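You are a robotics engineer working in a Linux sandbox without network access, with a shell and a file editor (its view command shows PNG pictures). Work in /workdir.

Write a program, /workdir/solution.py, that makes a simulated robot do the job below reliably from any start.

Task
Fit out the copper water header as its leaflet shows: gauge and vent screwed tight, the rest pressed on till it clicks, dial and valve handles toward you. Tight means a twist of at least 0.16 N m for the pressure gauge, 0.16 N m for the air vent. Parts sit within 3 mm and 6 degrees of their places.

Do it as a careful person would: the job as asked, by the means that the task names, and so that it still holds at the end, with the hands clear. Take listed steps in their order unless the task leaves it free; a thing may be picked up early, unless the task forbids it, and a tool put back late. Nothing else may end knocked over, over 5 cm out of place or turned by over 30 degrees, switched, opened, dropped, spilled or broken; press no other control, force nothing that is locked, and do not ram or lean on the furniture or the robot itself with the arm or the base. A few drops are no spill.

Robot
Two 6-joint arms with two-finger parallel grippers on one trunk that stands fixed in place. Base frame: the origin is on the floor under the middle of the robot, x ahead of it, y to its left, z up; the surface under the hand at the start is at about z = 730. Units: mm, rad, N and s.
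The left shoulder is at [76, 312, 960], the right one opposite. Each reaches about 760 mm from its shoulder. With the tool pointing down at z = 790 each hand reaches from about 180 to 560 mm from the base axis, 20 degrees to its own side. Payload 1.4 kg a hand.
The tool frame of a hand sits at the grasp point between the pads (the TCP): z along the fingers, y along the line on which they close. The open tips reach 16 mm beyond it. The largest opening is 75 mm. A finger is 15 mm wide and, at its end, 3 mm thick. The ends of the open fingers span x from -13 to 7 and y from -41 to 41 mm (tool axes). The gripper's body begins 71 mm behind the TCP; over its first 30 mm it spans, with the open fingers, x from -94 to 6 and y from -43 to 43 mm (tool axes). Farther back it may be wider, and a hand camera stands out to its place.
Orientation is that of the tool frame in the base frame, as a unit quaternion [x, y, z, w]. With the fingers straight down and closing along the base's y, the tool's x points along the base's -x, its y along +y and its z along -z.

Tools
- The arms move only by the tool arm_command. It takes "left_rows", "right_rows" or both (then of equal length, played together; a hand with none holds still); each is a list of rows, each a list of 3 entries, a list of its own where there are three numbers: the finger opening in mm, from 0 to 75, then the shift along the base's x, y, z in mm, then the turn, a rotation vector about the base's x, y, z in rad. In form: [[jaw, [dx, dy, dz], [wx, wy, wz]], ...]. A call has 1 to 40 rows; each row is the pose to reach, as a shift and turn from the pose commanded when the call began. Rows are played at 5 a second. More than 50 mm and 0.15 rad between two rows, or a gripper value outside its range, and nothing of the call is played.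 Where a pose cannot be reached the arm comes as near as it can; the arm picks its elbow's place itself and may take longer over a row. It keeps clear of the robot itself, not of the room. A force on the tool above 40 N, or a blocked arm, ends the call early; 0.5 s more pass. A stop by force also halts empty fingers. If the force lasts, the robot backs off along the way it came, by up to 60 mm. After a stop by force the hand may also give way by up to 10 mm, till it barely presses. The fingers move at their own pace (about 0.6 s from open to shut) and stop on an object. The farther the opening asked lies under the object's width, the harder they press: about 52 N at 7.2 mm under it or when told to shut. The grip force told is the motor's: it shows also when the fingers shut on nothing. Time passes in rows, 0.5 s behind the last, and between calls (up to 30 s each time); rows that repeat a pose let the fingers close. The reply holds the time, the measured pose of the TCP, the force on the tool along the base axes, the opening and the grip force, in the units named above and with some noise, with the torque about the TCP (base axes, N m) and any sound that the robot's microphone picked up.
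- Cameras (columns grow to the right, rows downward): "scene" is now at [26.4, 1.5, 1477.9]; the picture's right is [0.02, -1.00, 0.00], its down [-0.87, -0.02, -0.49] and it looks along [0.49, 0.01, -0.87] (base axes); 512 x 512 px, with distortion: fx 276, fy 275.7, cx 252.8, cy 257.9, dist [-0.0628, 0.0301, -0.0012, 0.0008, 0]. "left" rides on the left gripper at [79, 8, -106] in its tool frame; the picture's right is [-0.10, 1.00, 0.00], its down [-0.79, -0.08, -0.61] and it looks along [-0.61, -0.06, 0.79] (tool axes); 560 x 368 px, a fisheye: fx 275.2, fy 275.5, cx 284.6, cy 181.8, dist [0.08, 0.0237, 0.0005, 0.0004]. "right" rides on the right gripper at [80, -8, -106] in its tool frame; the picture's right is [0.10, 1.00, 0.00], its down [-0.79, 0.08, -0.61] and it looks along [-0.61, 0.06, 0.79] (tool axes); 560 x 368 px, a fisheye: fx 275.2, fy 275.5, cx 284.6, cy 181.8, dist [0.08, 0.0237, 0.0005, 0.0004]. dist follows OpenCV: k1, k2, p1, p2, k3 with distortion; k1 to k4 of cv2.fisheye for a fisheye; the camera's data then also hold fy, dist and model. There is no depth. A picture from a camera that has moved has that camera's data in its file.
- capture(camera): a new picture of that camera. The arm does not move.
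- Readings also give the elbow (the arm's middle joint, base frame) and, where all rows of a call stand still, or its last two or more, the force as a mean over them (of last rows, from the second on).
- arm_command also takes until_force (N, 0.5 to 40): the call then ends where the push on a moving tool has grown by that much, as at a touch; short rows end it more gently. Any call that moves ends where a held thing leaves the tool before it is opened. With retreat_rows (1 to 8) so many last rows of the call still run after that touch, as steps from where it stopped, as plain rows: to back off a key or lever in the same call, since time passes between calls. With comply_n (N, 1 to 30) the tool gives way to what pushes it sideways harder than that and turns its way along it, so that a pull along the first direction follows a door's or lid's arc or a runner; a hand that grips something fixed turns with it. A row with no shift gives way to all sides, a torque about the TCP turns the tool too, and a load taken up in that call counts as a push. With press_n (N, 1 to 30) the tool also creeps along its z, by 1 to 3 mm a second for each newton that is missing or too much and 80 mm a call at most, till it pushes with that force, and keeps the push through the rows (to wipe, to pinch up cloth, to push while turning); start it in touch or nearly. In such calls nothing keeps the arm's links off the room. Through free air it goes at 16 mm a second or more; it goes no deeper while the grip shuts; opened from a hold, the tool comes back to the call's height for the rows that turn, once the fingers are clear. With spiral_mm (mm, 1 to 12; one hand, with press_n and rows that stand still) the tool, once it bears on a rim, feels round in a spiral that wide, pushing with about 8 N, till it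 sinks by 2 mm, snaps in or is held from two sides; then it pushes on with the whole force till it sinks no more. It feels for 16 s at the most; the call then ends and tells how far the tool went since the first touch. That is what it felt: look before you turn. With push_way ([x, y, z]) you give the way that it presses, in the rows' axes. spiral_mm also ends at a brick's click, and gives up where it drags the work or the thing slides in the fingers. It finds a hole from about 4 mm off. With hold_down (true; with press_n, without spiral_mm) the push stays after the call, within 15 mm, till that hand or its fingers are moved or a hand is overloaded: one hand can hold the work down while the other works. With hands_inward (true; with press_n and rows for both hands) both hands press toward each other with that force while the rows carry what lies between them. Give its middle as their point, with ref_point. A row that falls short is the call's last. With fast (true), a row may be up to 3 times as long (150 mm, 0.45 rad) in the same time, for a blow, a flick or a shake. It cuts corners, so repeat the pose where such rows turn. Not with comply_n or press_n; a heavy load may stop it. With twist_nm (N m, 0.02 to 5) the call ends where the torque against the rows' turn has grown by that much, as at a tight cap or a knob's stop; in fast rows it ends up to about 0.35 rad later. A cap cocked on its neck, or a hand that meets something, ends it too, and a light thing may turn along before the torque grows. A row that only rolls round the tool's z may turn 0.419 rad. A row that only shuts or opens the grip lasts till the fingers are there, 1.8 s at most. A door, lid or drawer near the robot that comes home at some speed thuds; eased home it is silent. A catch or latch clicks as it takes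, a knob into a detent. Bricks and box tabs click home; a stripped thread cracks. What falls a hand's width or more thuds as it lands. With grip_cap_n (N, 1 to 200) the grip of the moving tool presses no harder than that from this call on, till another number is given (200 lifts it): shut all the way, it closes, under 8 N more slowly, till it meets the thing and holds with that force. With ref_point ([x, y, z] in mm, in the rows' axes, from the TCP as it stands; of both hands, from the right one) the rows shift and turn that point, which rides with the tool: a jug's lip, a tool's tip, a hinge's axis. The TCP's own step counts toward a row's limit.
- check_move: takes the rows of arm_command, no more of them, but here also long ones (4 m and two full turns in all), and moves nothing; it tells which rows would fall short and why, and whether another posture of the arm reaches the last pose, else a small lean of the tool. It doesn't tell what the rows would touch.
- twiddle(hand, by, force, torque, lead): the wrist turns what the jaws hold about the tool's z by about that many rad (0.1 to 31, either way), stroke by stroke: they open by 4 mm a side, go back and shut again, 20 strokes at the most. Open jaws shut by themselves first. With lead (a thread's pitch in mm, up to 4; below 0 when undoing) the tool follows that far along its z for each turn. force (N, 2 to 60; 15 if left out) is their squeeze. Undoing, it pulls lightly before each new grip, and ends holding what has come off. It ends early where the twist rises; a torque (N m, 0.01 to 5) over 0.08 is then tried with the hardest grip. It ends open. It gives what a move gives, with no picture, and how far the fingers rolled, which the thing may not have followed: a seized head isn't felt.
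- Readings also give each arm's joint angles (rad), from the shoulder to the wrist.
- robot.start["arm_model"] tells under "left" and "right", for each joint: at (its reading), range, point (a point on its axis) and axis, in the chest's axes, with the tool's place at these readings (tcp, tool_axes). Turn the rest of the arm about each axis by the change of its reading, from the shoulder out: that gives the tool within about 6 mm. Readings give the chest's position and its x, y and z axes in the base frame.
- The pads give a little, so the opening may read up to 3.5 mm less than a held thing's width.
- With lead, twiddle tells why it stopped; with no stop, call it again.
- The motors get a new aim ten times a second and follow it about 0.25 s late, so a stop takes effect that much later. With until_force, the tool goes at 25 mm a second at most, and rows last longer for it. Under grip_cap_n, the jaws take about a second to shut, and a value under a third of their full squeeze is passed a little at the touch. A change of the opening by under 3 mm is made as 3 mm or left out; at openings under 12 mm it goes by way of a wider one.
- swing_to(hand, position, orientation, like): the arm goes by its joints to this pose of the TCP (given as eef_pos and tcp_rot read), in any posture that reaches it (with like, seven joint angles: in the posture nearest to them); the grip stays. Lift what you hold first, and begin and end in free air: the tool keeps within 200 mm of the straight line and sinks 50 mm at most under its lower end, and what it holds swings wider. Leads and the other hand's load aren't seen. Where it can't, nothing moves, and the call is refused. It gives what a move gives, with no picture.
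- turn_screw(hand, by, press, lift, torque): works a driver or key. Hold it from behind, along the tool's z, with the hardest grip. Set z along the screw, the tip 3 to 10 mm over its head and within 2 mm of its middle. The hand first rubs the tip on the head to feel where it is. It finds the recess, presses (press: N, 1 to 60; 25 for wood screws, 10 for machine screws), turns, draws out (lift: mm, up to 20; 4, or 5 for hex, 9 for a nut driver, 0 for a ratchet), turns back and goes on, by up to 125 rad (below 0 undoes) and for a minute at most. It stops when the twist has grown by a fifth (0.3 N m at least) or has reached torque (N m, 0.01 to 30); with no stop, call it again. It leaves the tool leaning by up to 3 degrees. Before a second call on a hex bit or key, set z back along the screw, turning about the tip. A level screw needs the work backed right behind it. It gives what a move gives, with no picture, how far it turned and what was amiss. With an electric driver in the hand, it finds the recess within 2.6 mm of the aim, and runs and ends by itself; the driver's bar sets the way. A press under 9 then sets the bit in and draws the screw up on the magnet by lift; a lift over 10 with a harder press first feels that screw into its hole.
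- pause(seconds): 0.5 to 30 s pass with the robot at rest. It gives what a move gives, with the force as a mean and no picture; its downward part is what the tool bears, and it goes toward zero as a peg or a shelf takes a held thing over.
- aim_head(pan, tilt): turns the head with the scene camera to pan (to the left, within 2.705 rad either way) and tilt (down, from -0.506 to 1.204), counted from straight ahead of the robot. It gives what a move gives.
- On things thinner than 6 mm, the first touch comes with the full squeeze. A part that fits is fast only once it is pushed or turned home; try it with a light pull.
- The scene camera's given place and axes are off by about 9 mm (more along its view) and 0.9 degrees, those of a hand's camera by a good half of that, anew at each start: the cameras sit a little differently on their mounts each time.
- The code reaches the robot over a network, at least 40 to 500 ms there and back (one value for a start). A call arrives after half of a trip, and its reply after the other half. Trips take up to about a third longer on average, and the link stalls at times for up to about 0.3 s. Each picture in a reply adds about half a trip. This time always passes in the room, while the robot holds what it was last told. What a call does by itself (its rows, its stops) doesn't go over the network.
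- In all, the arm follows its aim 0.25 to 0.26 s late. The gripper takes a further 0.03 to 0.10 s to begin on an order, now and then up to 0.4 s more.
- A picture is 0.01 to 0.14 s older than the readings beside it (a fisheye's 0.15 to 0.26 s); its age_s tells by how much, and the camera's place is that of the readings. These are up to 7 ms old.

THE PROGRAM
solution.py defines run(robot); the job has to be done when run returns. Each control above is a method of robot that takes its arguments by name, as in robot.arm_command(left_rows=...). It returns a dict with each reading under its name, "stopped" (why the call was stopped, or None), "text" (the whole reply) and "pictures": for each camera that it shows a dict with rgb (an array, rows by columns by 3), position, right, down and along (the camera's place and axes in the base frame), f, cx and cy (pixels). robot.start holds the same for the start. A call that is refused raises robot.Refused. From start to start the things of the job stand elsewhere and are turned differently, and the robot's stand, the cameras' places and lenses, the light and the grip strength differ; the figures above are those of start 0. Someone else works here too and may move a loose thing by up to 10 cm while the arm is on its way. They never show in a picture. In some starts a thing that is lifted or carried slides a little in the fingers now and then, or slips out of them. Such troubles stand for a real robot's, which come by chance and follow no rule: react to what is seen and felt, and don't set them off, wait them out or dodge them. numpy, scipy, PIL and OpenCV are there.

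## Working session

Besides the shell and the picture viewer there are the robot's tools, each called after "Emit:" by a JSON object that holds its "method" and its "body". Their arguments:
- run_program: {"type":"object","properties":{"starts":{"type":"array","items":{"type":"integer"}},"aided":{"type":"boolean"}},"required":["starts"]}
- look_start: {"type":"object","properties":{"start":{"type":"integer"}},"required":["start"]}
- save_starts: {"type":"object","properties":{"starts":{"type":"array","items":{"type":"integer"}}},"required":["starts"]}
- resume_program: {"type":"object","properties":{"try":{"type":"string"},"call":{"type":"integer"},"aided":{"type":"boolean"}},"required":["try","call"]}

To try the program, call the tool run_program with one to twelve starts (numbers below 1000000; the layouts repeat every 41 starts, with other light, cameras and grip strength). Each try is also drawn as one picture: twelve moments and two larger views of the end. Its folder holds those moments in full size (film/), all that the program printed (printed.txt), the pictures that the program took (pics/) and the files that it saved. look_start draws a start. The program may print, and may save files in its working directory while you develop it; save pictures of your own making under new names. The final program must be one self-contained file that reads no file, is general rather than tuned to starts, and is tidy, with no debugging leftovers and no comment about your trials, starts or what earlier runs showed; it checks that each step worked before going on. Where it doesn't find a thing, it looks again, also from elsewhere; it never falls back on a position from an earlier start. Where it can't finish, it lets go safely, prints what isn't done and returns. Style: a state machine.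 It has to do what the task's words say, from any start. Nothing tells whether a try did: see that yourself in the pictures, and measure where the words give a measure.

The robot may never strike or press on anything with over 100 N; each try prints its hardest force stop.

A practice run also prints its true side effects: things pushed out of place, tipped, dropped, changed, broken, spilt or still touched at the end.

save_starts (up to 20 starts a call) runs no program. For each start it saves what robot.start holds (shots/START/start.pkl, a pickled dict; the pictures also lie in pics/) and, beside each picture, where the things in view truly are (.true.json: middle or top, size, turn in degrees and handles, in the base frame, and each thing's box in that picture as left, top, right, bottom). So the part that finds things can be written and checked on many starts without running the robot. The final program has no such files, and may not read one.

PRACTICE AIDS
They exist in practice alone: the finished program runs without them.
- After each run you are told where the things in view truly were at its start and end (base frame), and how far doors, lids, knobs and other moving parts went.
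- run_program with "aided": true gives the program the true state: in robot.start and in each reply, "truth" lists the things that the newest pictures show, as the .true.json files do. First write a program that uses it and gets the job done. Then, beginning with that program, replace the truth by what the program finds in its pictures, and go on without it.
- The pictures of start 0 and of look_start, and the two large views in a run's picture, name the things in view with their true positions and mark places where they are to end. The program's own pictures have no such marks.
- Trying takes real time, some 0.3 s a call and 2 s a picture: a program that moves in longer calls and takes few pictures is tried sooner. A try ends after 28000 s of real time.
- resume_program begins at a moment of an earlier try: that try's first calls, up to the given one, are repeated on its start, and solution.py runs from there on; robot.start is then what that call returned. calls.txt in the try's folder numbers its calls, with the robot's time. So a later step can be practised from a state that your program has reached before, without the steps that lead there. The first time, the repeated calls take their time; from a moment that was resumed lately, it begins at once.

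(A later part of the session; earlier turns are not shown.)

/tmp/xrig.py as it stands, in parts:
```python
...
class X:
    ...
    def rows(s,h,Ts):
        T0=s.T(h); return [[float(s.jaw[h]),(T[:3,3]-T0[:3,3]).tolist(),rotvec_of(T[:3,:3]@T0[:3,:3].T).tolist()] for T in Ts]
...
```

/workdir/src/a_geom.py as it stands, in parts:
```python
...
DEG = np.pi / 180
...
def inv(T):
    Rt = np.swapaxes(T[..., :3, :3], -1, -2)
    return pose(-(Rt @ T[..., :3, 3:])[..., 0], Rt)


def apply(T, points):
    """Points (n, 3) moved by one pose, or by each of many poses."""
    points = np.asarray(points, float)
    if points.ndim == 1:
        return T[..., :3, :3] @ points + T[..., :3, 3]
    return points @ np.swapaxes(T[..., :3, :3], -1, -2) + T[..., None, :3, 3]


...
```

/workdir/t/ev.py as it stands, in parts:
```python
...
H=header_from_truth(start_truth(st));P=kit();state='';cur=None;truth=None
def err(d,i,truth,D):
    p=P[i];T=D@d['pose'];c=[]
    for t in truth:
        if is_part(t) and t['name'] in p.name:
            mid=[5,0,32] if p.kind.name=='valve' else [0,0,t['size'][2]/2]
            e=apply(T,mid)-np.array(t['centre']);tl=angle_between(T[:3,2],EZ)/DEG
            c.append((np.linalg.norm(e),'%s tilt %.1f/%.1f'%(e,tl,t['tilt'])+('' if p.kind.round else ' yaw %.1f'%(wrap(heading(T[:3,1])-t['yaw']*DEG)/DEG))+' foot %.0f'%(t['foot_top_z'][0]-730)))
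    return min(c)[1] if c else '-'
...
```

```bash
cd /workdir && cat > t/calls.py <<'EOF'
"""calls.py RUN from to : calls with forces, looks with errors"""
from ev import *
side=None
for e in L:
    if 'mark' in e:
        state=e['mark'];cur=e['job']['part']
        if lo<=e['n']<=hi: print('--',state)
    if e.get('call')=='capture': truth=e['reply'].get('truth') or []
    if not lo<=e.get('n',-1)<=hi: continue
    if e.get('call')=='arm_command':
        a=e['args'];s='left' if 'left_rows' in a else 'right';r=e['reply'];rows=a[s+'_rows']
        print(e['n'],'n%d j%d'%(len(rows),rows[-1][0]),np.array(rows[-1][1]).round(1),'%.0f°'%(np.linalg.norm(rows[-1][2])/DEG),'at',r[s+'_eef_pos'],'F',r[s+'_force'],'Mz',r[s+'_moment'][2],'w',r[s+'_grip_width'],r.get('heard') or '',r['stopped'] or '')
    if 'view' in e:
        S=e['world'];D=H@inv(S['header']);h=S['hands'][e['side']];s='%d   LOOK %s %.2f'%(e['n'],e.get('caller'),e['sure'])
        if cur:
            d=S['parts'][cur[1]];s+=(' held %.2f '%h['rest']['sure'] if h['part'] is not None else ' ')+(err(d,cur[1],truth,D) if d['pose'] is not None else 'LOST')
            s+=' true '+str([(apply(inv(H),t['centre']).round(0).tolist()) for t in truth if t['name'] in d['name']])
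        print(s)
EOF
PYTHONPATH=t ./py t/calls.py 035_start3 839 924 | cut -c1-150
```

```text
Traceback (most recent call last):
  File "/workdir/t/calls.py", line 2, in <module>
    from ev import *
  File "/workdir/t/ev.py", line 2, in <module>
    from lib import *
  File "/workdir/lib.py", line 2, in <module>
    from dev import *
  File "/workdir/dev.py", line 3, in <module>
    for _f in sorted(_g.glob(''+os.environ.get('SRC','/workdir/src')+'/*.py')): exec(compile(open(_f).read(),_f,'exec'))
                                                                                ~~~~^^^^^^^^^^^^^^^^^^^^^^^^^^^^^^^^^^^^
  File "/workdir/src/a_geom.py", line 6, in <module>
    import cv2
ModuleNotFoundError: No module named 'cv2'
```

```bash
cd /workdir && ./py t/calls.py 035_start3 839 924 | cut -c1-150
```

```text
839   LOOK let_go 0.56 [ 0.92 -0.53 -0.97] tilt 0.7/2.0 yaw -3.4 foot 59 true [[-6.0, 125.0, 92.0]]
-- CHOOSE
-- PICK
840 n12 j28 [ 62.1 167.1 -50.9] 23° at [513.9, 234.9, 851.7] F [-2.4, -0.8, 0.3] Mz 0.03 w 28.9  
841   LOOK come_round 0.71 [ 1.35  2.29 -1.19] tilt 0.5/0.0 foot 6 true [[55.0, 285.0, 51.0]]
842 n4 j28 [  1.2 -12.  -26.7] 1° at [515.0, 221.8, 825.2] F [1.2, 0.8, 0.8] Mz -0.01 w 28.9  
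843   LOOK come_round 0.74 [ 1.3   3.4  -1.15] tilt 0.3/0.0 foot 6 true [[55.0, 285.0, 51.0]]
844 n3 j28 [  0.1  -3.6 -14.9] 0° at [515.3, 220.3, 809.9] F [0.3, -0.4, 0.4] Mz 0.01 w 28.9  
845 n2 j28 [-0.1 -2.   0.6] 0° at [515.0, 219.0, 810.1] F [0.1, 0.1, 0.4] Mz 0.02 w 28.9  
846 n2 j28 [ 0.3 -0.8  0.4] 0° at [514.6, 217.4, 809.3] F [3.5, 0.4, -0.4] Mz -0.04 w 28.9  
847 n2 j28 [0.7 0.8 1.3] 0° at [515.3, 217.5, 810.8] F [0.0, 0.6, -0.4] Mz 0.03 w 28.9  
848 n2 j28 [ 0.   0.7 -0.1] 0° at [515.1, 218.8, 811.3] F [0.1, -1.0, -1.0] Mz 0.01 w 28.9  
849 n2 j0 [-0.  0.  0.] 0° at [515.6, 218.2, 812.0] F [-2.2, -0.4, -0.2] Mz -0.01 w 15.0  
850 n7 j0 [-0.1  0.4 45. ] 0° at [516.3, 217.4, 855.5] F [-0.8, -0.4, -1.2] Mz 0.01 w 15.0  
851   LOOK pick 0.90 held 0.90 [ 1.    1.52 -0.49] tilt 1.4/0.0 foot 50 true [[56.0, 285.0, 95.0]]
-- CARRY
852 n16 j0 [ -59.7 -362.8  100.1] 43° at [456.2, -143.1, 957.6] F [1.1, -1.2, 0.9] Mz 0.02 w 15.0  
853   LOOK carry 0.74 held 0.86 [ 0.58  0.87 -0.26] tilt 0.4/2.0 foot 146 true [[-2.0, -73.0, 191.0]]
-- SET_ON
854 n4 j0 [  1.3  -3.  -17.7] 0° at [457.1, -146.5, 939.9] F [1.6, -0.7, 1.1] Mz 0.01 w 15.0  
855   LOOK bring 0.76 held 0.76 [ 0.27  1.02 -0.79] tilt 0.7/2.0 foot 128 true [[0.0, -75.0, 174.0]]
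856 n2 j0 [-0.4 -0.7 -0.2] 1° at [457.2, -147.4, 937.5] F [1.7, -0.7, -0.5] Mz -0.02 w 15.0  
857 n2 j0 [-0.6  0.4  2.3] 0° at [457.0, -147.9, 939.3] F [0.1, -0.4, -1.4] Mz 0.0 w 15.0  
858 n2 j0 [-0.4  1.   0.5] 0° at [457.3, -146.9, 940.6] F [3.1, -3.2, 0.7] Mz 0.0 w 15.0  
859 n2 j0 [-0.7  0.  -0.8] 0° at [456.3, -146.5, 942.3] F [0.9, -0.3, -0.2] Mz 0.03 w 15.0  
860 n2 j0 [ 0.3 -0.2 -2.5] 0° at [455.7, -145.5, 938.6] F [-0.4, -0.5, 0.3] Mz -0.03 w 15.0  
861   LOOK bring 0.80 held 0.95 [-0.79  1.25 -0.5 ] tilt 1.5/1.0 foot 127 true [[-1.0, -74.0, 172.0]]
862 n2 j0 [ 1.2 -1.7  1.6] 2° at [455.9, -148.4, 938.4] F [2.8, -2.3, 0.6] Mz -0.01 w 15.0  
863 n2 j0 [0.9 1.4 1.9] 0° at [457.9, -147.3, 941.3] F [-1.5, 1.2, -1.2] Mz 0.04 w 15.0  
864 n2 j0 [-1.1  0.5 -0.9] 0° at [456.9, -146.7, 940.6] F [-0.8, 1.3, -1.2] Mz -0.05 w 15.0  
865   LOOK bring 0.78 held 0.72 [-0.62  1.37 -0.55] tilt 0.7/0.0 foot 129 true [[1.0, -76.0, 174.0]]
866 n2 j0 [-0.  0. -4.] 0° at [456.8, -146.4, 937.7] F [0.6, -0.1, 1.1] Mz 0.02 w 15.0  
867 n2 j0 [ 0.  -0.1 -4. ] 0° at [456.4, -146.8, 933.9] F [0.5, -0.7, 2.3] Mz 0.01 w 15.0  
868 n2 j0 [ 0.3  0.2 -4. ] 0° at [457.7, -146.6, 933.1] F [1.0, -1.5, 3.7] Mz 0.06 w 15.0  
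869   LOOK set_on 0.80 held 0.97 [-1.21  1.35  0.01] tilt 0.4/1.0 foot 122 true [[1.0, -76.0, 167.0]]
870 n2 j0 [0.3 1.3 2.4] 1° at [457.5, -145.2, 931.4] F [2.1, -2.2, 0.2] Mz 0.01 w 15.0  
871 n3 j0 [0.  0.1 6. ] 0° at [457.2, -144.4, 935.3] F [0.2, -0.5, -1.7] Mz -0.01 w 15.0  
872   LOOK set_on 0.80 held 0.92 [-1.07  1.76 -0.69] tilt 0.1/0.0 foot 123 true [[0.0, -75.0, 168.0]]
873 n2 j0 [ 2.2 -2.7  5.7] 0° at [459.2, -147.2, 944.1] F [-2.4, 3.3, -0.9] Mz 0.01 w 15.0  
874 n2 j0 [-0.2  0.1 -3.2] 1° at [458.9, -146.5, 940.4] F [-2.2, 1.5, 0.0] Mz -0.02 w 15.0  
875 n2 j0 [-0.2 -0.8  0.4] 0° at [459.1, -147.8, 941.5] F [-1.9, 3.2, -0.9] Mz -0.01 w 15.0  
876 n2 j0 [-0.6  0.5 -0.8] 0° at [458.3, -146.5, 937.9] F [-2.0, 2.0, -1.5] Mz -0.03 w 15.0  
877   LOOK bring 0.82 held 0.76 [-0.27  0.05 -0.09] tilt 1.0/0.0 foot 126 true [[2.0, -75.0, 171.0]]
878 n2 j0 [-0.3 -1.4  2.1] 1° at [459.1, -148.6, 942.4] F [-2.7, 3.8, -1.1] Mz 0.0 w 15.0  
879 n2 j0 [-1.2  0.9 -2.4] 1° at [456.9, -146.4, 938.1] F [1.4, -1.9, 0.2] Mz 0.0 w 15.0  
880 n2 j0 [ 0.9 -1.3  1.8] 0° at [459.7, -148.8, 941.2] F [-5.7, 6.5, -1.7] Mz -0.01 w 15.0  
881 n2 j0 [-1.9  1.3 -1.3] 0° at [456.7, -147.1, 937.5] F [2.8, -2.0, 1.3] Mz -0.05 w 15.0  
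882   LOOK bring 0.75 held 0.93 [-1.36  1.51 -1.05] tilt 1.8/2.0 foot 125 true [[1.0, -75.0, 171.0]]
883 n2 j0 [ 0.7 -1.9  3.2] 2° at [456.8, -149.7, 941.1] F [2.0, -1.6, 0.1] Mz 0.0 w 15.0  
884 n2 j0 [ 0.7  1.1 -0.5] 0° at [457.9, -148.4, 940.8] F [4.8, -5.4, 0.6] Mz 0.03 w 15.0  
885   LOOK bring 0.79 held 0.90 [-0.26  0.47 -0.17] tilt 0.8/0.0 foot 128 true [[1.0, -77.0, 173.0]]
886 n2 j0 [ 0.  0. -4.] 0° at [458.4, -149.3, 939.1] F [-2.3, 3.0, -0.3] Mz 0.01 w 15.0  
887 n2 j0 [-0.5  0.8 -4. ] 0° at [457.8, -148.8, 935.4] F [2.5, -2.0, 1.8] Mz 0.0 w 15.0  
888 n2 j0 [-0.2  0.5 -4. ] 0° at [458.3, -150.2, 934.6] F [-3.5, 2.9, 1.8] Mz -0.03 w 15.0  
889   LOOK set_on 0.77 held 0.92 [-1.6   1.2   0.42] tilt 1.3/1.0 foot 124 true [[3.0, -79.0, 169.0]]
890 n2 j0 [ 1.1 -0.8  2.5] 1° at [459.2, -150.5, 934.9] F [0.6, -0.9, 2.5] Mz -0.01 w 15.0  
891 n3 j0 [0.  0.1 6. ] 0° at [458.9, -148.6, 937.0] F [-0.9, 0.2, -0.9] Mz 0.03 w 15.0  
892   LOOK set_on 0.76 held 0.89 [-0.35  0.42 -0.44] tilt 1.3/0.0 foot 125 true [[2.0, -78.0, 170.0]]
893 n2 j0 [-2.2  3.2  3.3] 1° at [456.0, -146.2, 941.3] F [-1.2, 0.7, -1.0] Mz -0.01 w 15.0  
894 n2 j0 [ 0.4  0.9 -1. ] 1° at [456.4, -145.8, 942.5] F [-1.7, 3.1, -0.5] Mz -0.02 w 15.0  
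895 n2 j0 [-0.2  0.5 -2.3] 0° at [455.8, -144.4, 938.9] F [-1.5, 1.1, -1.4] Mz 0.05 w 15.0  
896 n2 j0 [ 0.4 -0.9  1.2] 0° at [456.7, -144.4, 940.7] F [-3.1, 2.6, -1.4] Mz 0.0 w 15.0  
897 n2 j0 [-0.6 -0.9 -0.6] 0° at [455.7, -145.4, 940.3] F [0.4, -0.8, 0.9] Mz -0.01 w 15.0  
898   LOOK bring 0.74 held 0.84 [-0.31  0.8  -0.42] tilt 0.0/1.0 foot 129 true [[-1.0, -74.0, 174.0]]
899 n2 j0 [-0.  0. -4.] 0° at [455.0, -145.0, 935.5] F [0.7, -0.4, 0.5] Mz -0.04 w 15.0  
900 n2 j0 [ 0.5 -0.2 -4. ] 0° at [457.4, -146.3, 933.0] F [0.8, -0.9, 0.8] Mz 0.03 w 15.0  
901 n2 j0 [-1.2  0.9 -4. ] 0° at [457.3, -145.8, 929.6] F [1.8, -2.5, 0.9] Mz 0.0 w 15.0  
902   LOOK set_on 0.74 held 0.89 [-0.27  0.15 -0.4 ] tilt 1.0/0.0 foot 118 true [[0.0, -75.0, 163.0]]
-- PRESS
903 n2 j0 [ 0. -0. -4.] 0° at [456.9, -145.9, 926.3] F [0.5, -1.0, 1.5] Mz -0.01 w 15.0  
904 n2 j0 [-0.  0. -4.] 0° at [456.9, -146.0, 922.0] F [0.2, -0.7, 0.9] Mz 0.02 w 15.0  
905 n2 j0 [ 0. -0. -4.] 0° at [457.3, -146.1, 917.6] F [-1.7, 1.4, -0.9] Mz 0.04 w 15.0  
906 n2 j0 [ 0.  0. -4.] 0° at [457.5, -145.5, 915.4] F [1.4, -1.0, 1.5] Mz 0.02 w 15.0  
907 n2 j0 [ 0.  0. -4.] 0° at [457.5, -146.2, 913.5] F [0.9, -0.5, 6.4] Mz 0.01 w 15.0  
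908 n2 j0 [ 0. -0. -4.] 0° at [457.3, -146.1, 912.4] F [-0.5, -0.6, 11.0] Mz -0.03 w 15.0  
909 n2 j0 [ 0. -0. -4.] 0° at [457.0, -146.1, 911.5] F [-1.7, 1.3, 13.1] Mz -0.01 w 15.0  
910 n2 j0 [ 0.  0. -4.] 0° at [457.5, -145.9, 910.3] F [-7.2, 6.4, 16.5] Mz -0.01 w 15.0  
911 n2 j0 [ 0. -0. -4.] 0° at [458.5, -147.4, 909.9] F [-6.3, 7.3, 18.6] Mz 0.01 w 15.0  
912 n2 j0 [ 0.  0. -4.] 0° at [459.8, -148.7, 908.7] F [-8.2, 8.4, 21.5] Mz 0.03 w 15.0  
913 n2 j0 [ 0.  0. -4.] 0° at [460.5, -149.7, 907.9] F [-8.1, 8.4, 24.6] Mz 0.03 w 15.0  
914 n2 j0 [ 0.  0. -2.] 0° at [461.8, -151.9, 907.7] F [-10.9, 10.2, 21.8] Mz 0.14 w 14.6  
915 n2 j0 [ 0.  0. -4.] 0° at [461.7, -152.1, 904.2] F [-11.4, 10.6, 23.6] Mz 0.13 w 14.6  
916 n2 j0 [ 0.  0. -4.] 0° at [462.1, -151.6, 899.9] F [-13.4, 13.5, 24.2] Mz 0.07 w 14.6  
917 n2 j0 [ 0.  0. -2.] 0° at [462.3, -151.9, 898.7] F [-11.3, 13.1, 26.7] Mz 0.0 w 14.6  
918 n2 j0 [ 0. -0. -2.] 0° at [462.1, -152.1, 898.2] F [-11.3, 12.6, 27.4] Mz -0.03 w 14.6  
919 n5 j0 [ 6.8 -5.5 27. ] 4° at [463.1, -152.7, 907.6] F [-4.8, 5.4, 9.5] Mz 0.01 w 14.6  
920   LOOK press 0.64 held 0.50 [ 2.16 -2.09 -4.64] tilt 5.0/6.0 foot 103 true [[4.0, -79.0, 148.0]]
921 n3 j0 [ 1.  -0.6  9.4] 1° at [463.4, -152.1, 909.3] F [-1.4, 1.7, 0.4] Mz 0.02 w 14.6  
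922 n2 j28 [0. 0. 0.] 0° at [462.4, -151.6, 906.9] F [-0.1, 0.5, 0.6] Mz -0.02 w 28.6  
923 n5 j28 [-13.4  14.1  40.6] 0° at [449.8, -138.1, 943.8] F [0.5, -1.1, -0.1] Mz -0.03 w 28.6  
924   LOOK let_go 0.68 [ 3.95 -3.93 -5.66] tilt 5.5/2.0 foot 103 true [[2.0, -77.0, 149.0]]
-- CHOOSE
-- SEEK
```

```bash
cd /workdir && ls && wc -l src/* && ls t | head -80 && cat build.py && cat py
```

```text
__pycache__
build.py
data
dev.py
exp.py
feas.py
fing.pkl
lab.py
leaf.pkl
lib.py
lv.py
mklab.py
mont.py
net1.pkl
net1m.pkl
net2.pkl
old
pics
pm.py
py
rec.py
runs
shots
sim0.txt
solution.py
src
start0
t
train.py
train1.txt
up.py
v
   109 src/a_geom.py
   200 src/b_shapes.py
    66 src/c_things.py
    48 src/d_camera.py
    49 src/e_classifier.py
   204 src/f_fitting.py
   271 src/g_kinematics.py
   234 src/h_grasps.py
   166 src/i_hands.py
   354 src/j_workplace.py
   401 src/k_job.py
   504 src/z_weights.py
  2606 total
aid.py
calls.py
cv.py
d.py
ev.py
fa.py
full.py
k.py
off.py
sim.py
tl.py
x1.py
x2.py
x3.py
x4.py
xl.py
"""build.py final | build.py dev FILE [RUN CALL]"""
import glob,sys
src='\n\n'.join(open(f).read() for f in sorted(glob.glob('/workdir/src/*.py')))
if sys.argv[1]=='dev':
    src+=open('/workdir/rec.py').read()+'\nRESUME=%r\n'%((sys.argv[3],int(sys.argv[4])) if len(sys.argv)>3 else None,)+open(sys.argv[2]).read()
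open('/workdir/solution.py','w').write(src);compile(src,'s','exec');print(len(src.splitlines()),'lines')
#!/bin/bash
export OMP_NUM_THREADS=1 OPENBLAS_NUM_THREADS=1 PYTHONPATH=/workdir:$PYTHONPATH
exec python "$@"
```

```bash
cd /workdir && cat src/a_geom.py src/b_shapes.py src/c_things.py
```

```text
import base64
import zlib
from enum import Enum
from functools import lru_cache

import cv2
import numpy as np
from scipy.linalg import block_diag
from scipy.spatial import ConvexHull
from scipy.spatial.transform import Rotation

# --------------------------------------------------------------------------
# Poses are 4 x 4 matrices; lengths are in mm and angles in rad.
# --------------------------------------------------------------------------

EX, EY, EZ = np.eye(3)
DEG = np.pi / 180


def unit(v):
    return v / (np.linalg.norm(v, axis=-1, keepdims=True) + 1e-12)


def wrap(angle):
    return (angle + np.pi) % (2 * np.pi) - np.pi


def angle_between(a, b):
    return np.arccos(np.clip((unit(a) * unit(b)).sum(-1), -1, 1))


def turn(rotvec):
    rotvec = np.asarray(rotvec, float)
    return Rotation.from_rotvec(rotvec.reshape(-1, 3)).as_matrix().reshape(rotvec.shape + (3,))


def rotvec_of(R):
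    return Rotation.from_matrix(R[..., :3, :3].reshape(-1, 3, 3)).as_rotvec().reshape(R.shape[:-2] + (3,))


def pose(p=(0, 0, 0), R=np.eye(3)):
    p, R = np.asarray(p, float), np.asarray(R, float)
    T = np.zeros(np.broadcast_shapes(p.shape[:-1], R.shape[:-2]) + (4, 4))
    T[..., :3, :3], T[..., :3, 3], T[..., 3, 3] = R, p, 1
    return T


def spin(axis, angle):
    angle, K = np.asarray(angle, float)[..., None, None], np.cross(np.eye(3), axis)
    return pose(R=np.eye(3) + np.sin(angle) * K + (1 - np.cos(angle)) * (K @ K))


def inv(T):
    Rt = np.swapaxes(T[..., :3, :3], -1, -2)
    return pose(-(Rt @ T[..., :3, 3:])[..., 0], Rt)


def apply(T, points):
    """Points (n, 3) moved by one pose, or by each of many poses."""
    points = np.asarray(points, float)
    if points.ndim == 1:
        return T[..., :3, :3] @ points + T[..., :3, 3]
    return points @ np.swapaxes(T[..., :3, :3], -1, -2) + T[..., None, :3, 3]


def nudge(shift, rotvec, centre):
    """The motion that turns about centre and then shifts."""
    R = turn(rotvec)
    return pose(np.asarray(shift) + centre - R @ centre, R)


def spread_of(shift, turn_, axes=np.eye(3)):
    """The covariance of a [shift, turn] with these standard deviations along the axes."""
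    return block_diag(*(axes[:3, :3] @ np.diag(np.broadcast_to(a, 3) ** 2) @ axes[:3, :3].T for a in (shift, turn_)))


def difference(T, origin, centre):
    """The [shift, turn] that nudge needs to bring origin to T."""
    motion = T @ inv(origin)
    return np.concatenate([apply(motion, centre) - centre, rotvec_of(motion)], -1)


def line(start, goal, step, swing):
    """Poses from start (left out) straight to goal, at most step and swing apart."""
    move = difference(goal, start, start[:3, 3])
    count = 1 + int(max(np.linalg.norm(move[:3]) / step, np.linalg.norm(move[3:]) / swing))
    moves = np.outer(np.arange(1, count + 1) / count, move)
    return nudge(moves[:, :3], moves[:, 3:], start[:3, 3]) @ start


def raised(T, height):
    return pose([0, 0, height]) @ T


def frame_along(z, x_hint=EX):
    """A rotation whose z axis is z and whose x axis is near x_hint."""
    z = unit(np.asarray(z, float))
    y = np.cross(z, x_hint)
    y = unit(y if np.linalg.norm(y) > 1e-6 else np.cross(z, EY))
    return np.stack([np.cross(y, z), y, z], 1)


def heading(v):
    return np.arctan2(v[..., 1], v[..., 0])


def grid(*axes):
    """Every combination of the given values, as one flat array for each axis."""
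    return [a.ravel() for a in np.meshgrid(*axes, indexing="ij")]
# --------------------------------------------------------------------------
# Shapes: every thing is a union of cones and convex blocks, each of one material.
# --------------------------------------------------------------------------

OTHER, WOOD, PAPER, ROBOT, COPPER, BRASS, BLACK, RED, BLUE, WHITE, BORE = range(11)
ORANGE, DIAL, MATERIALS = COPPER, WHITE, 11  # Look-alikes count as one material.


class Cone:
    """A cut cone from z0 to z1 of its frame; its ends may show a disc of another material."""

    def __init__(self, z0, z1, r0, r1, material, frame=np.eye(4), ends=(None, None)):
        self.frame = frame @ pose([0, 0, z0])
        self.back = inv(self.frame)
        self.h, self.r0, self.r1, self.material, self.ends = z1 - z0, r0, r1, material, ends
        self.centre = apply(self.frame, [0, 0, self.h / 2])
        self.radius = np.hypot(self.h / 2, max(r0, r1))

    def cast(self, eye, rays):
        e, d = apply(self.back, eye), rays @ self.frame[:3, :3]
        k = (self.r1 - self.r0) / self.h
        re = self.r0 + k * e[2]
        a = d[:, 0] ** 2 + d[:, 1] ** 2 - (k * d[:, 2]) ** 2
        b = e[0] * d[:, 0] + e[1] * d[:, 1] - re * k * d[:, 2]
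        disc = b * b - a * (e[0] ** 2 + e[1] ** 2 - re * re)
        t = (-b - np.sqrt(np.maximum(disc, 0))) / np.where(np.abs(a) < 1e-9, 1e-9, a)
        z = e[2] + t * d[:, 2]
        depth = np.where((disc > 0) & (t > 0) & (z >= 0) & (z <= self.h), t, np.inf)
        material = np.full(len(rays), self.material)
        if not 0 <= e[2] <= self.h:
            z, r, end = (0, self.r0, self.ends[0]) if e[2] < 0 else (self.h, self.r1, self.ends[1])
            t = (z - e[2]) / np.where(np.abs(d[:, 2]) < 1e-9, 1e-9, d[:, 2])
            rho = np.hypot(e[0] + t * d[:, 0], e[1] + t * d[:, 1])
            hit = (t > 0) & (rho <= r)
            depth[hit] = t[hit]
            if end:
                material[hit & (rho < end[0])] = end[1]
        return depth, material

    def outline(self, eye, step):
        """Points on the rims and flanks as seen from eye, with their tangents."""
        e, points, tangents = apply(self.back, eye), [], []
        rims = [(0, self.r0), (self.h, self.r1)]
        rims += [(z, end[0]) for z, end in zip((0, self.h), self.ends) if end]
        for z, r in rims:
            a = np.linspace(0, 2 * np.pi, max(8, int(2 * np.pi * r / step)), endpoint=False)
            points.append(np.stack([r * np.cos(a), r * np.sin(a), 0 * a + z], 1))
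            tangents.append(np.stack([-np.sin(a), np.cos(a), 0 * a], 1))
        k = (self.r1 - self.r0) / self.h
        c = (self.r0 + k * e[2]) / (np.hypot(e[0], e[1]) + 1e-9)
        if abs(c) < 1:
            n = max(1, int(self.h / step))
            z = (np.arange(n) + 0.5) * self.h / n
            for a in heading(e) + np.arccos(c) * np.array([1, -1]):
                r = self.r0 + k * z
                points.append(np.stack([r * np.cos(a), r * np.sin(a), z], 1))
                tangents.append(np.tile(unit(np.array([k * np.cos(a), k * np.sin(a), 1])), (n, 1)))
        return apply(self.frame, np.vstack(points)), np.vstack(tangents) @ self.frame[:3, :3].T

    def distance(self, points):
        p = points @ self.back[:3, :3].T.astype(points.dtype) + self.back[:3, 3].astype(points.dtype)
        a = np.hypot(p[..., 0], p[..., 1]) - max(self.r0, self.r1)
        b = np.abs(p[..., 2] - self.h / 2) - self.h / 2
        return np.hypot(np.maximum(a, 0), np.maximum(b, 0)) + np.minimum(np.maximum(a, b), 0)

    def surface(self, step):
        """Points all over the surface, with their normals and materials."""
        points, normals, materials = [], [], []
        n = max(1, round(self.h / step))
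        rings = [(z, self.r0 + (self.r1 - self.r0) * z / self.h, 0, None) for z in (np.arange(n) + 0.5) * self.h / n]
        for z, r, side, end in ((0, self.r0, -1, self.ends[0]), (self.h, self.r1, 1, self.ends[1])):
            rings += [(z, rho, side, end) for rho in np.arange(r - step / 3, 0, -step)]
        for z, r, side, end in rings:
            a = np.linspace(0, 2 * np.pi, max(3, round(2 * np.pi * r / step)), endpoint=False) + z
            out = np.stack([np.cos(a), np.sin(a), 0 * a], 1)
            points.append(out * r + z * EZ)
            normals.append(0 * out + side * EZ if side else out)
            materials += [end[1] if end and r < end[0] else self.material] * len(a)
        return apply(self.frame, np.vstack(points)), np.vstack(normals) @ self.frame[:3, :3].T, np.array(materials)


class Block:
    """The convex hull of some corners."""

    def __init__(self, corners, material):
        self.corners, self.material = np.asarray(corners, float), material
        hull = ConvexHull(self.corners)
        self.faces = self.corners[hull.simplices], hull.equations[:, :3]
        self.planes = np.unique(hull.equations.round(6), axis=0)
        self.edges = [[self.corners[v] for v in face if v in hull.simplices[j]]
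                      for i, face in enumerate(hull.simplices) for j in hull.neighbors[i]
                      if j > i and hull.equations[i, :3] @ hull.equations[j, :3] < 0.9999]
        self.centre = (self.corners.min(0) + self.corners.max(0)) / 2
        self.radius = np.linalg.norm(self.corners - self.centre, axis=1).max()

    def cast(self, eye, rays):
        slope = rays @ self.planes[:, :3].T
        t = -(self.planes[:, :3] @ eye + self.planes[:, 3]) / np.where(np.abs(slope) < 1e-9, 1e-9, slope)
        near = np.where(slope <= -1e-9, t, -np.inf).max(1)
        far = np.where(slope > -1e-9, t, np.inf).min(1)
        return np.where((near < far) & (near > 0), near, np.inf), np.full(len(rays), self.material)

    def outline(self, eye, step):
        points, tangents = [], []
        for a, b in self.edges:
            n = max(1, int(np.linalg.norm(b - a) / step))
            points.append(a + (b - a) * ((np.arange(n) + 0.5) / n)[:, None])
            tangents.append(np.tile(unit(b - a), (n, 1)))
        return np.vstack(points), np.vstack(tangents)

    def distance(self, points):
        planes = self.planes.astype(points.dtype)
        return (points @ planes[:, :3].T + planes[:, 3]).max(-1)

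    def surface(self, step):
        points, normals, rng = [], [], np.random.default_rng(0)
        for (a, b, c), normal in zip(*self.faces):
            n = max(1, round(np.linalg.norm(np.cross(b - a, c - a)) / 2 / step ** 2))
            points.append(rng.dirichlet([1, 1, 1], n) @ np.array([a, b, c]))
            normals.append(np.tile(normal, (n, 1)))
        points = np.vstack(points)
        return points, np.vstack(normals), np.full(len(points), self.material)


def box(x, y, z, material):
    return Block(np.stack(grid(x, y, z), 1), material)


def rounded_box(x, y, z, r, material):
    """A box whose edges are cut back by r."""
    inner = [(lo + r, hi - r) for lo, hi in (x, y, z)]
    return Block(np.vstack([np.stack(grid(*inner[:i], side, *inner[i + 1:]), 1)
                            for i, side in enumerate((x, y, z))]), material)


def hexagon(z0, z1, flats, material):
    a, z = grid(np.arange(6) * 60 * DEG, (z0, z1))
    r = flats / np.sqrt(3)
    return Block(np.stack([r * np.cos(a), r * np.sin(a), z], 1), material)


class Shape:
    """A rigid union of cones and blocks."""

    def __init__(self, solids):
        self.solids = solids
        self.centres = np.array([s.centre for s in solids])
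        self.radii = np.array([s.radius for s in solids])
        self.centre = (self.centres.min(0) + self.centres.max(0)) / 2
        self.radius = (np.linalg.norm(self.centres - self.centre, axis=1) + self.radii).max()
        self._surfaces = {}

    def distance(self, points):
        return np.min([s.distance(points) for s in self.solids], 0)

    def surface(self, step):
        """Points on the outside, about step apart, with their normals and materials."""
        if step not in self._surfaces:
            p, n, m = (np.concatenate(a) for a in zip(*(s.surface(step) for s in self.solids)))
            outside = self.distance(p + 1.5 * n) > 0
            self._surfaces[step] = p[outside], n[outside], m[outside]
        return self._surfaces[step]

    def outline(self, eye, step):
        return tuple(np.vstack(a) for a in zip(*(s.outline(eye, step) for s in self.solids)))


class Thing:
    """A shape at a pose, with the covariance of that pose about the shape's centre."""

    def __init__(self, shape, T, spread=None):
        self.shape, self.pose, self.spread = shape, T, spread

    @property
    def centre(self):
        return apply(self.pose, self.shape.centre)


def cast(scene, eye, rays):
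    """Depth, material and index of the first of the scene's things that each ray meets."""
    depth = np.full(len(rays), np.inf)
    material, index = np.full(len(rays), -1), np.full(len(rays), -1)

    def pointing_at(centre, radius, e, d):
        reach = (centre - e) @ (centre - e) - radius ** 2
        return np.flatnonzero(d @ (centre - e) > np.sqrt(reach)) if reach > 0 else np.arange(len(d))

    for i, thing in enumerate(scene):
        some = pointing_at(thing.centre, thing.shape.radius, eye, rays)
        if not len(some):
            continue
        e, d = apply(inv(thing.pose), eye), rays[some] @ thing.pose[:3, :3]
        for solid in thing.shape.solids:
            few = pointing_at(solid.centre, solid.radius, e, d)
            if len(few):
                t, m = solid.cast(e, d[few])
                nearer = t < depth[some[few]]
                at = some[few[nearer]]
                depth[at], material[at], index[at] = t[nearer], m[nearer], i
    return depth, material, index
# --------------------------------------------------------------------------
# The kit.  A part's frame sits at its lower end, z along it, x toward its handle or dial.
# The header's frame sits on the bench under its middle, y toward the gauge's end.
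# --------------------------------------------------------------------------

BENCH_Z = 730.0
STUB_TOP, SOCKET_TOP = 81.0, 65.0


def collet(material):
    return [Cone(0, 1, 12.9, 12.9, material, ends=((8.2, BORE), None)), Cone(1, 5.5, 13, 13, BLACK)]


def threaded_foot():
    return [Cone(0, 11, 5.6, 5.6, BRASS), hexagon(11, 23, 18, BRASS)]


def valve_shape(colour):
    return Shape(collet(colour) + [
        Cone(5.5, 22, 12.9, 12.9, colour), Cone(22, 42, 12.6, 12.6, BRASS),
        Cone(42, 64, 12.9, 12.9, colour, ends=(None, (8.2, BORE))),
        Cone(12, 18.5, 3, 3, BRASS, pose([0, 0, 32], frame_along(EX, EZ))),
        rounded_box((18, 23), (-4, 4), (16, 48), 1.3, colour)])


def pipe_shape(colour):
    return Shape([Cone(0, 90, 7.7, 7.7, colour, ends=((5.7, BORE), (5.7, BORE)))])


def cap_shape():
    return Shape(collet(BRASS) + [Cone(5.5, 26.8, 12.9, 12.9, BRASS), Cone(26.8, 30, 12.9, 10, BRASS)])


def vent_shape():
    return Shape(threaded_foot() + [Cone(23, 26, 13, 15.8, BRASS), Cone(26, 60, 15.8, 15.8, BRASS),
                                    Cone(60, 63, 15.8, 13, BRASS), Cone(63, 72, 4.6, 4.6, RED)])


def gauge_shape():
    case = pose([0, 0, 51], frame_along(EX, EZ))
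    return Shape(threaded_foot() + [
        Cone(23, 29, 5, 5, BRASS), Cone(-11, -9.5, 22.3, 23.8, BLACK, case), Cone(-9.5, 9.5, 23.8, 23.8, BLACK, case),
        Cone(9.5, 11, 23.8, 22.5, BLACK, case, (None, (21.9, DIAL)))])


def header_shape():
    solids = [Cone(-213, 213, 14.1, 14.1, COPPER, pose([0, 0, 33.1], frame_along(EY)))]
    for y in range(-125, 126, 50):
        at = pose([0, y, 0])
        solids += [Cone(38, 53, 10.4, 10.4, COPPER, at), Cone(53, 55, 10.4, 8.4, COPPER, at),
                   Cone(55, STUB_TOP - 1, 7.7, 7.7, COPPER, at), Cone(STUB_TOP - 1, STUB_TOP, 7.7, 6.7, COPPER, at)]
    for side in (1, -1):
        solids += [Cone(38, SOCKET_TOP, 11.9, 11.9, BRASS, pose([0, 190 * side, 0]), (None, (6.5, BORE))),
                   rounded_box((-20, 20), (158 * side - 7.2, 158 * side + 7.2), (12, 49.7), 1.5, BLACK)]
    return Shape(solids)


HEADER = header_shape()
TIMBER = Shape([box((-30, 30), (-225, 225), (0, 14), WOOD), box((-125, 84), (265, 305), (0, 28), WOOD),
                box((-125, 84), (-305, -265), (0, 28), WOOD)])
LEAFLET = Shape([Block([[x + d, y, z] for x, z in ((0, 3), (143, 263)) for y in (-210, 210) for d in (0, 1)], PAPER)])
OTHER_KIT = Shape([box((-118, -92), (392, 418), (0, 15), OTHER), box((-48, -22), (392, 418), (0, 15), OTHER),
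                   box((50, 100), (386, 409), (0, 31), OTHER), box((-165, 140), (460, 820), (0, 62), OTHER),
                   Block([[x, y, z] for x, z in ((195, 0), (338, 265), (390, 0)) for y in (370, 795)], OTHER)])
BENCH_LOW, BENCH_HIGH = np.array([-222.0, -350.0]), np.array([480.0, 868.0])
PLATE = Shape([box((-100, 156), (-436, 436), (790, 860), ROBOT)])
```

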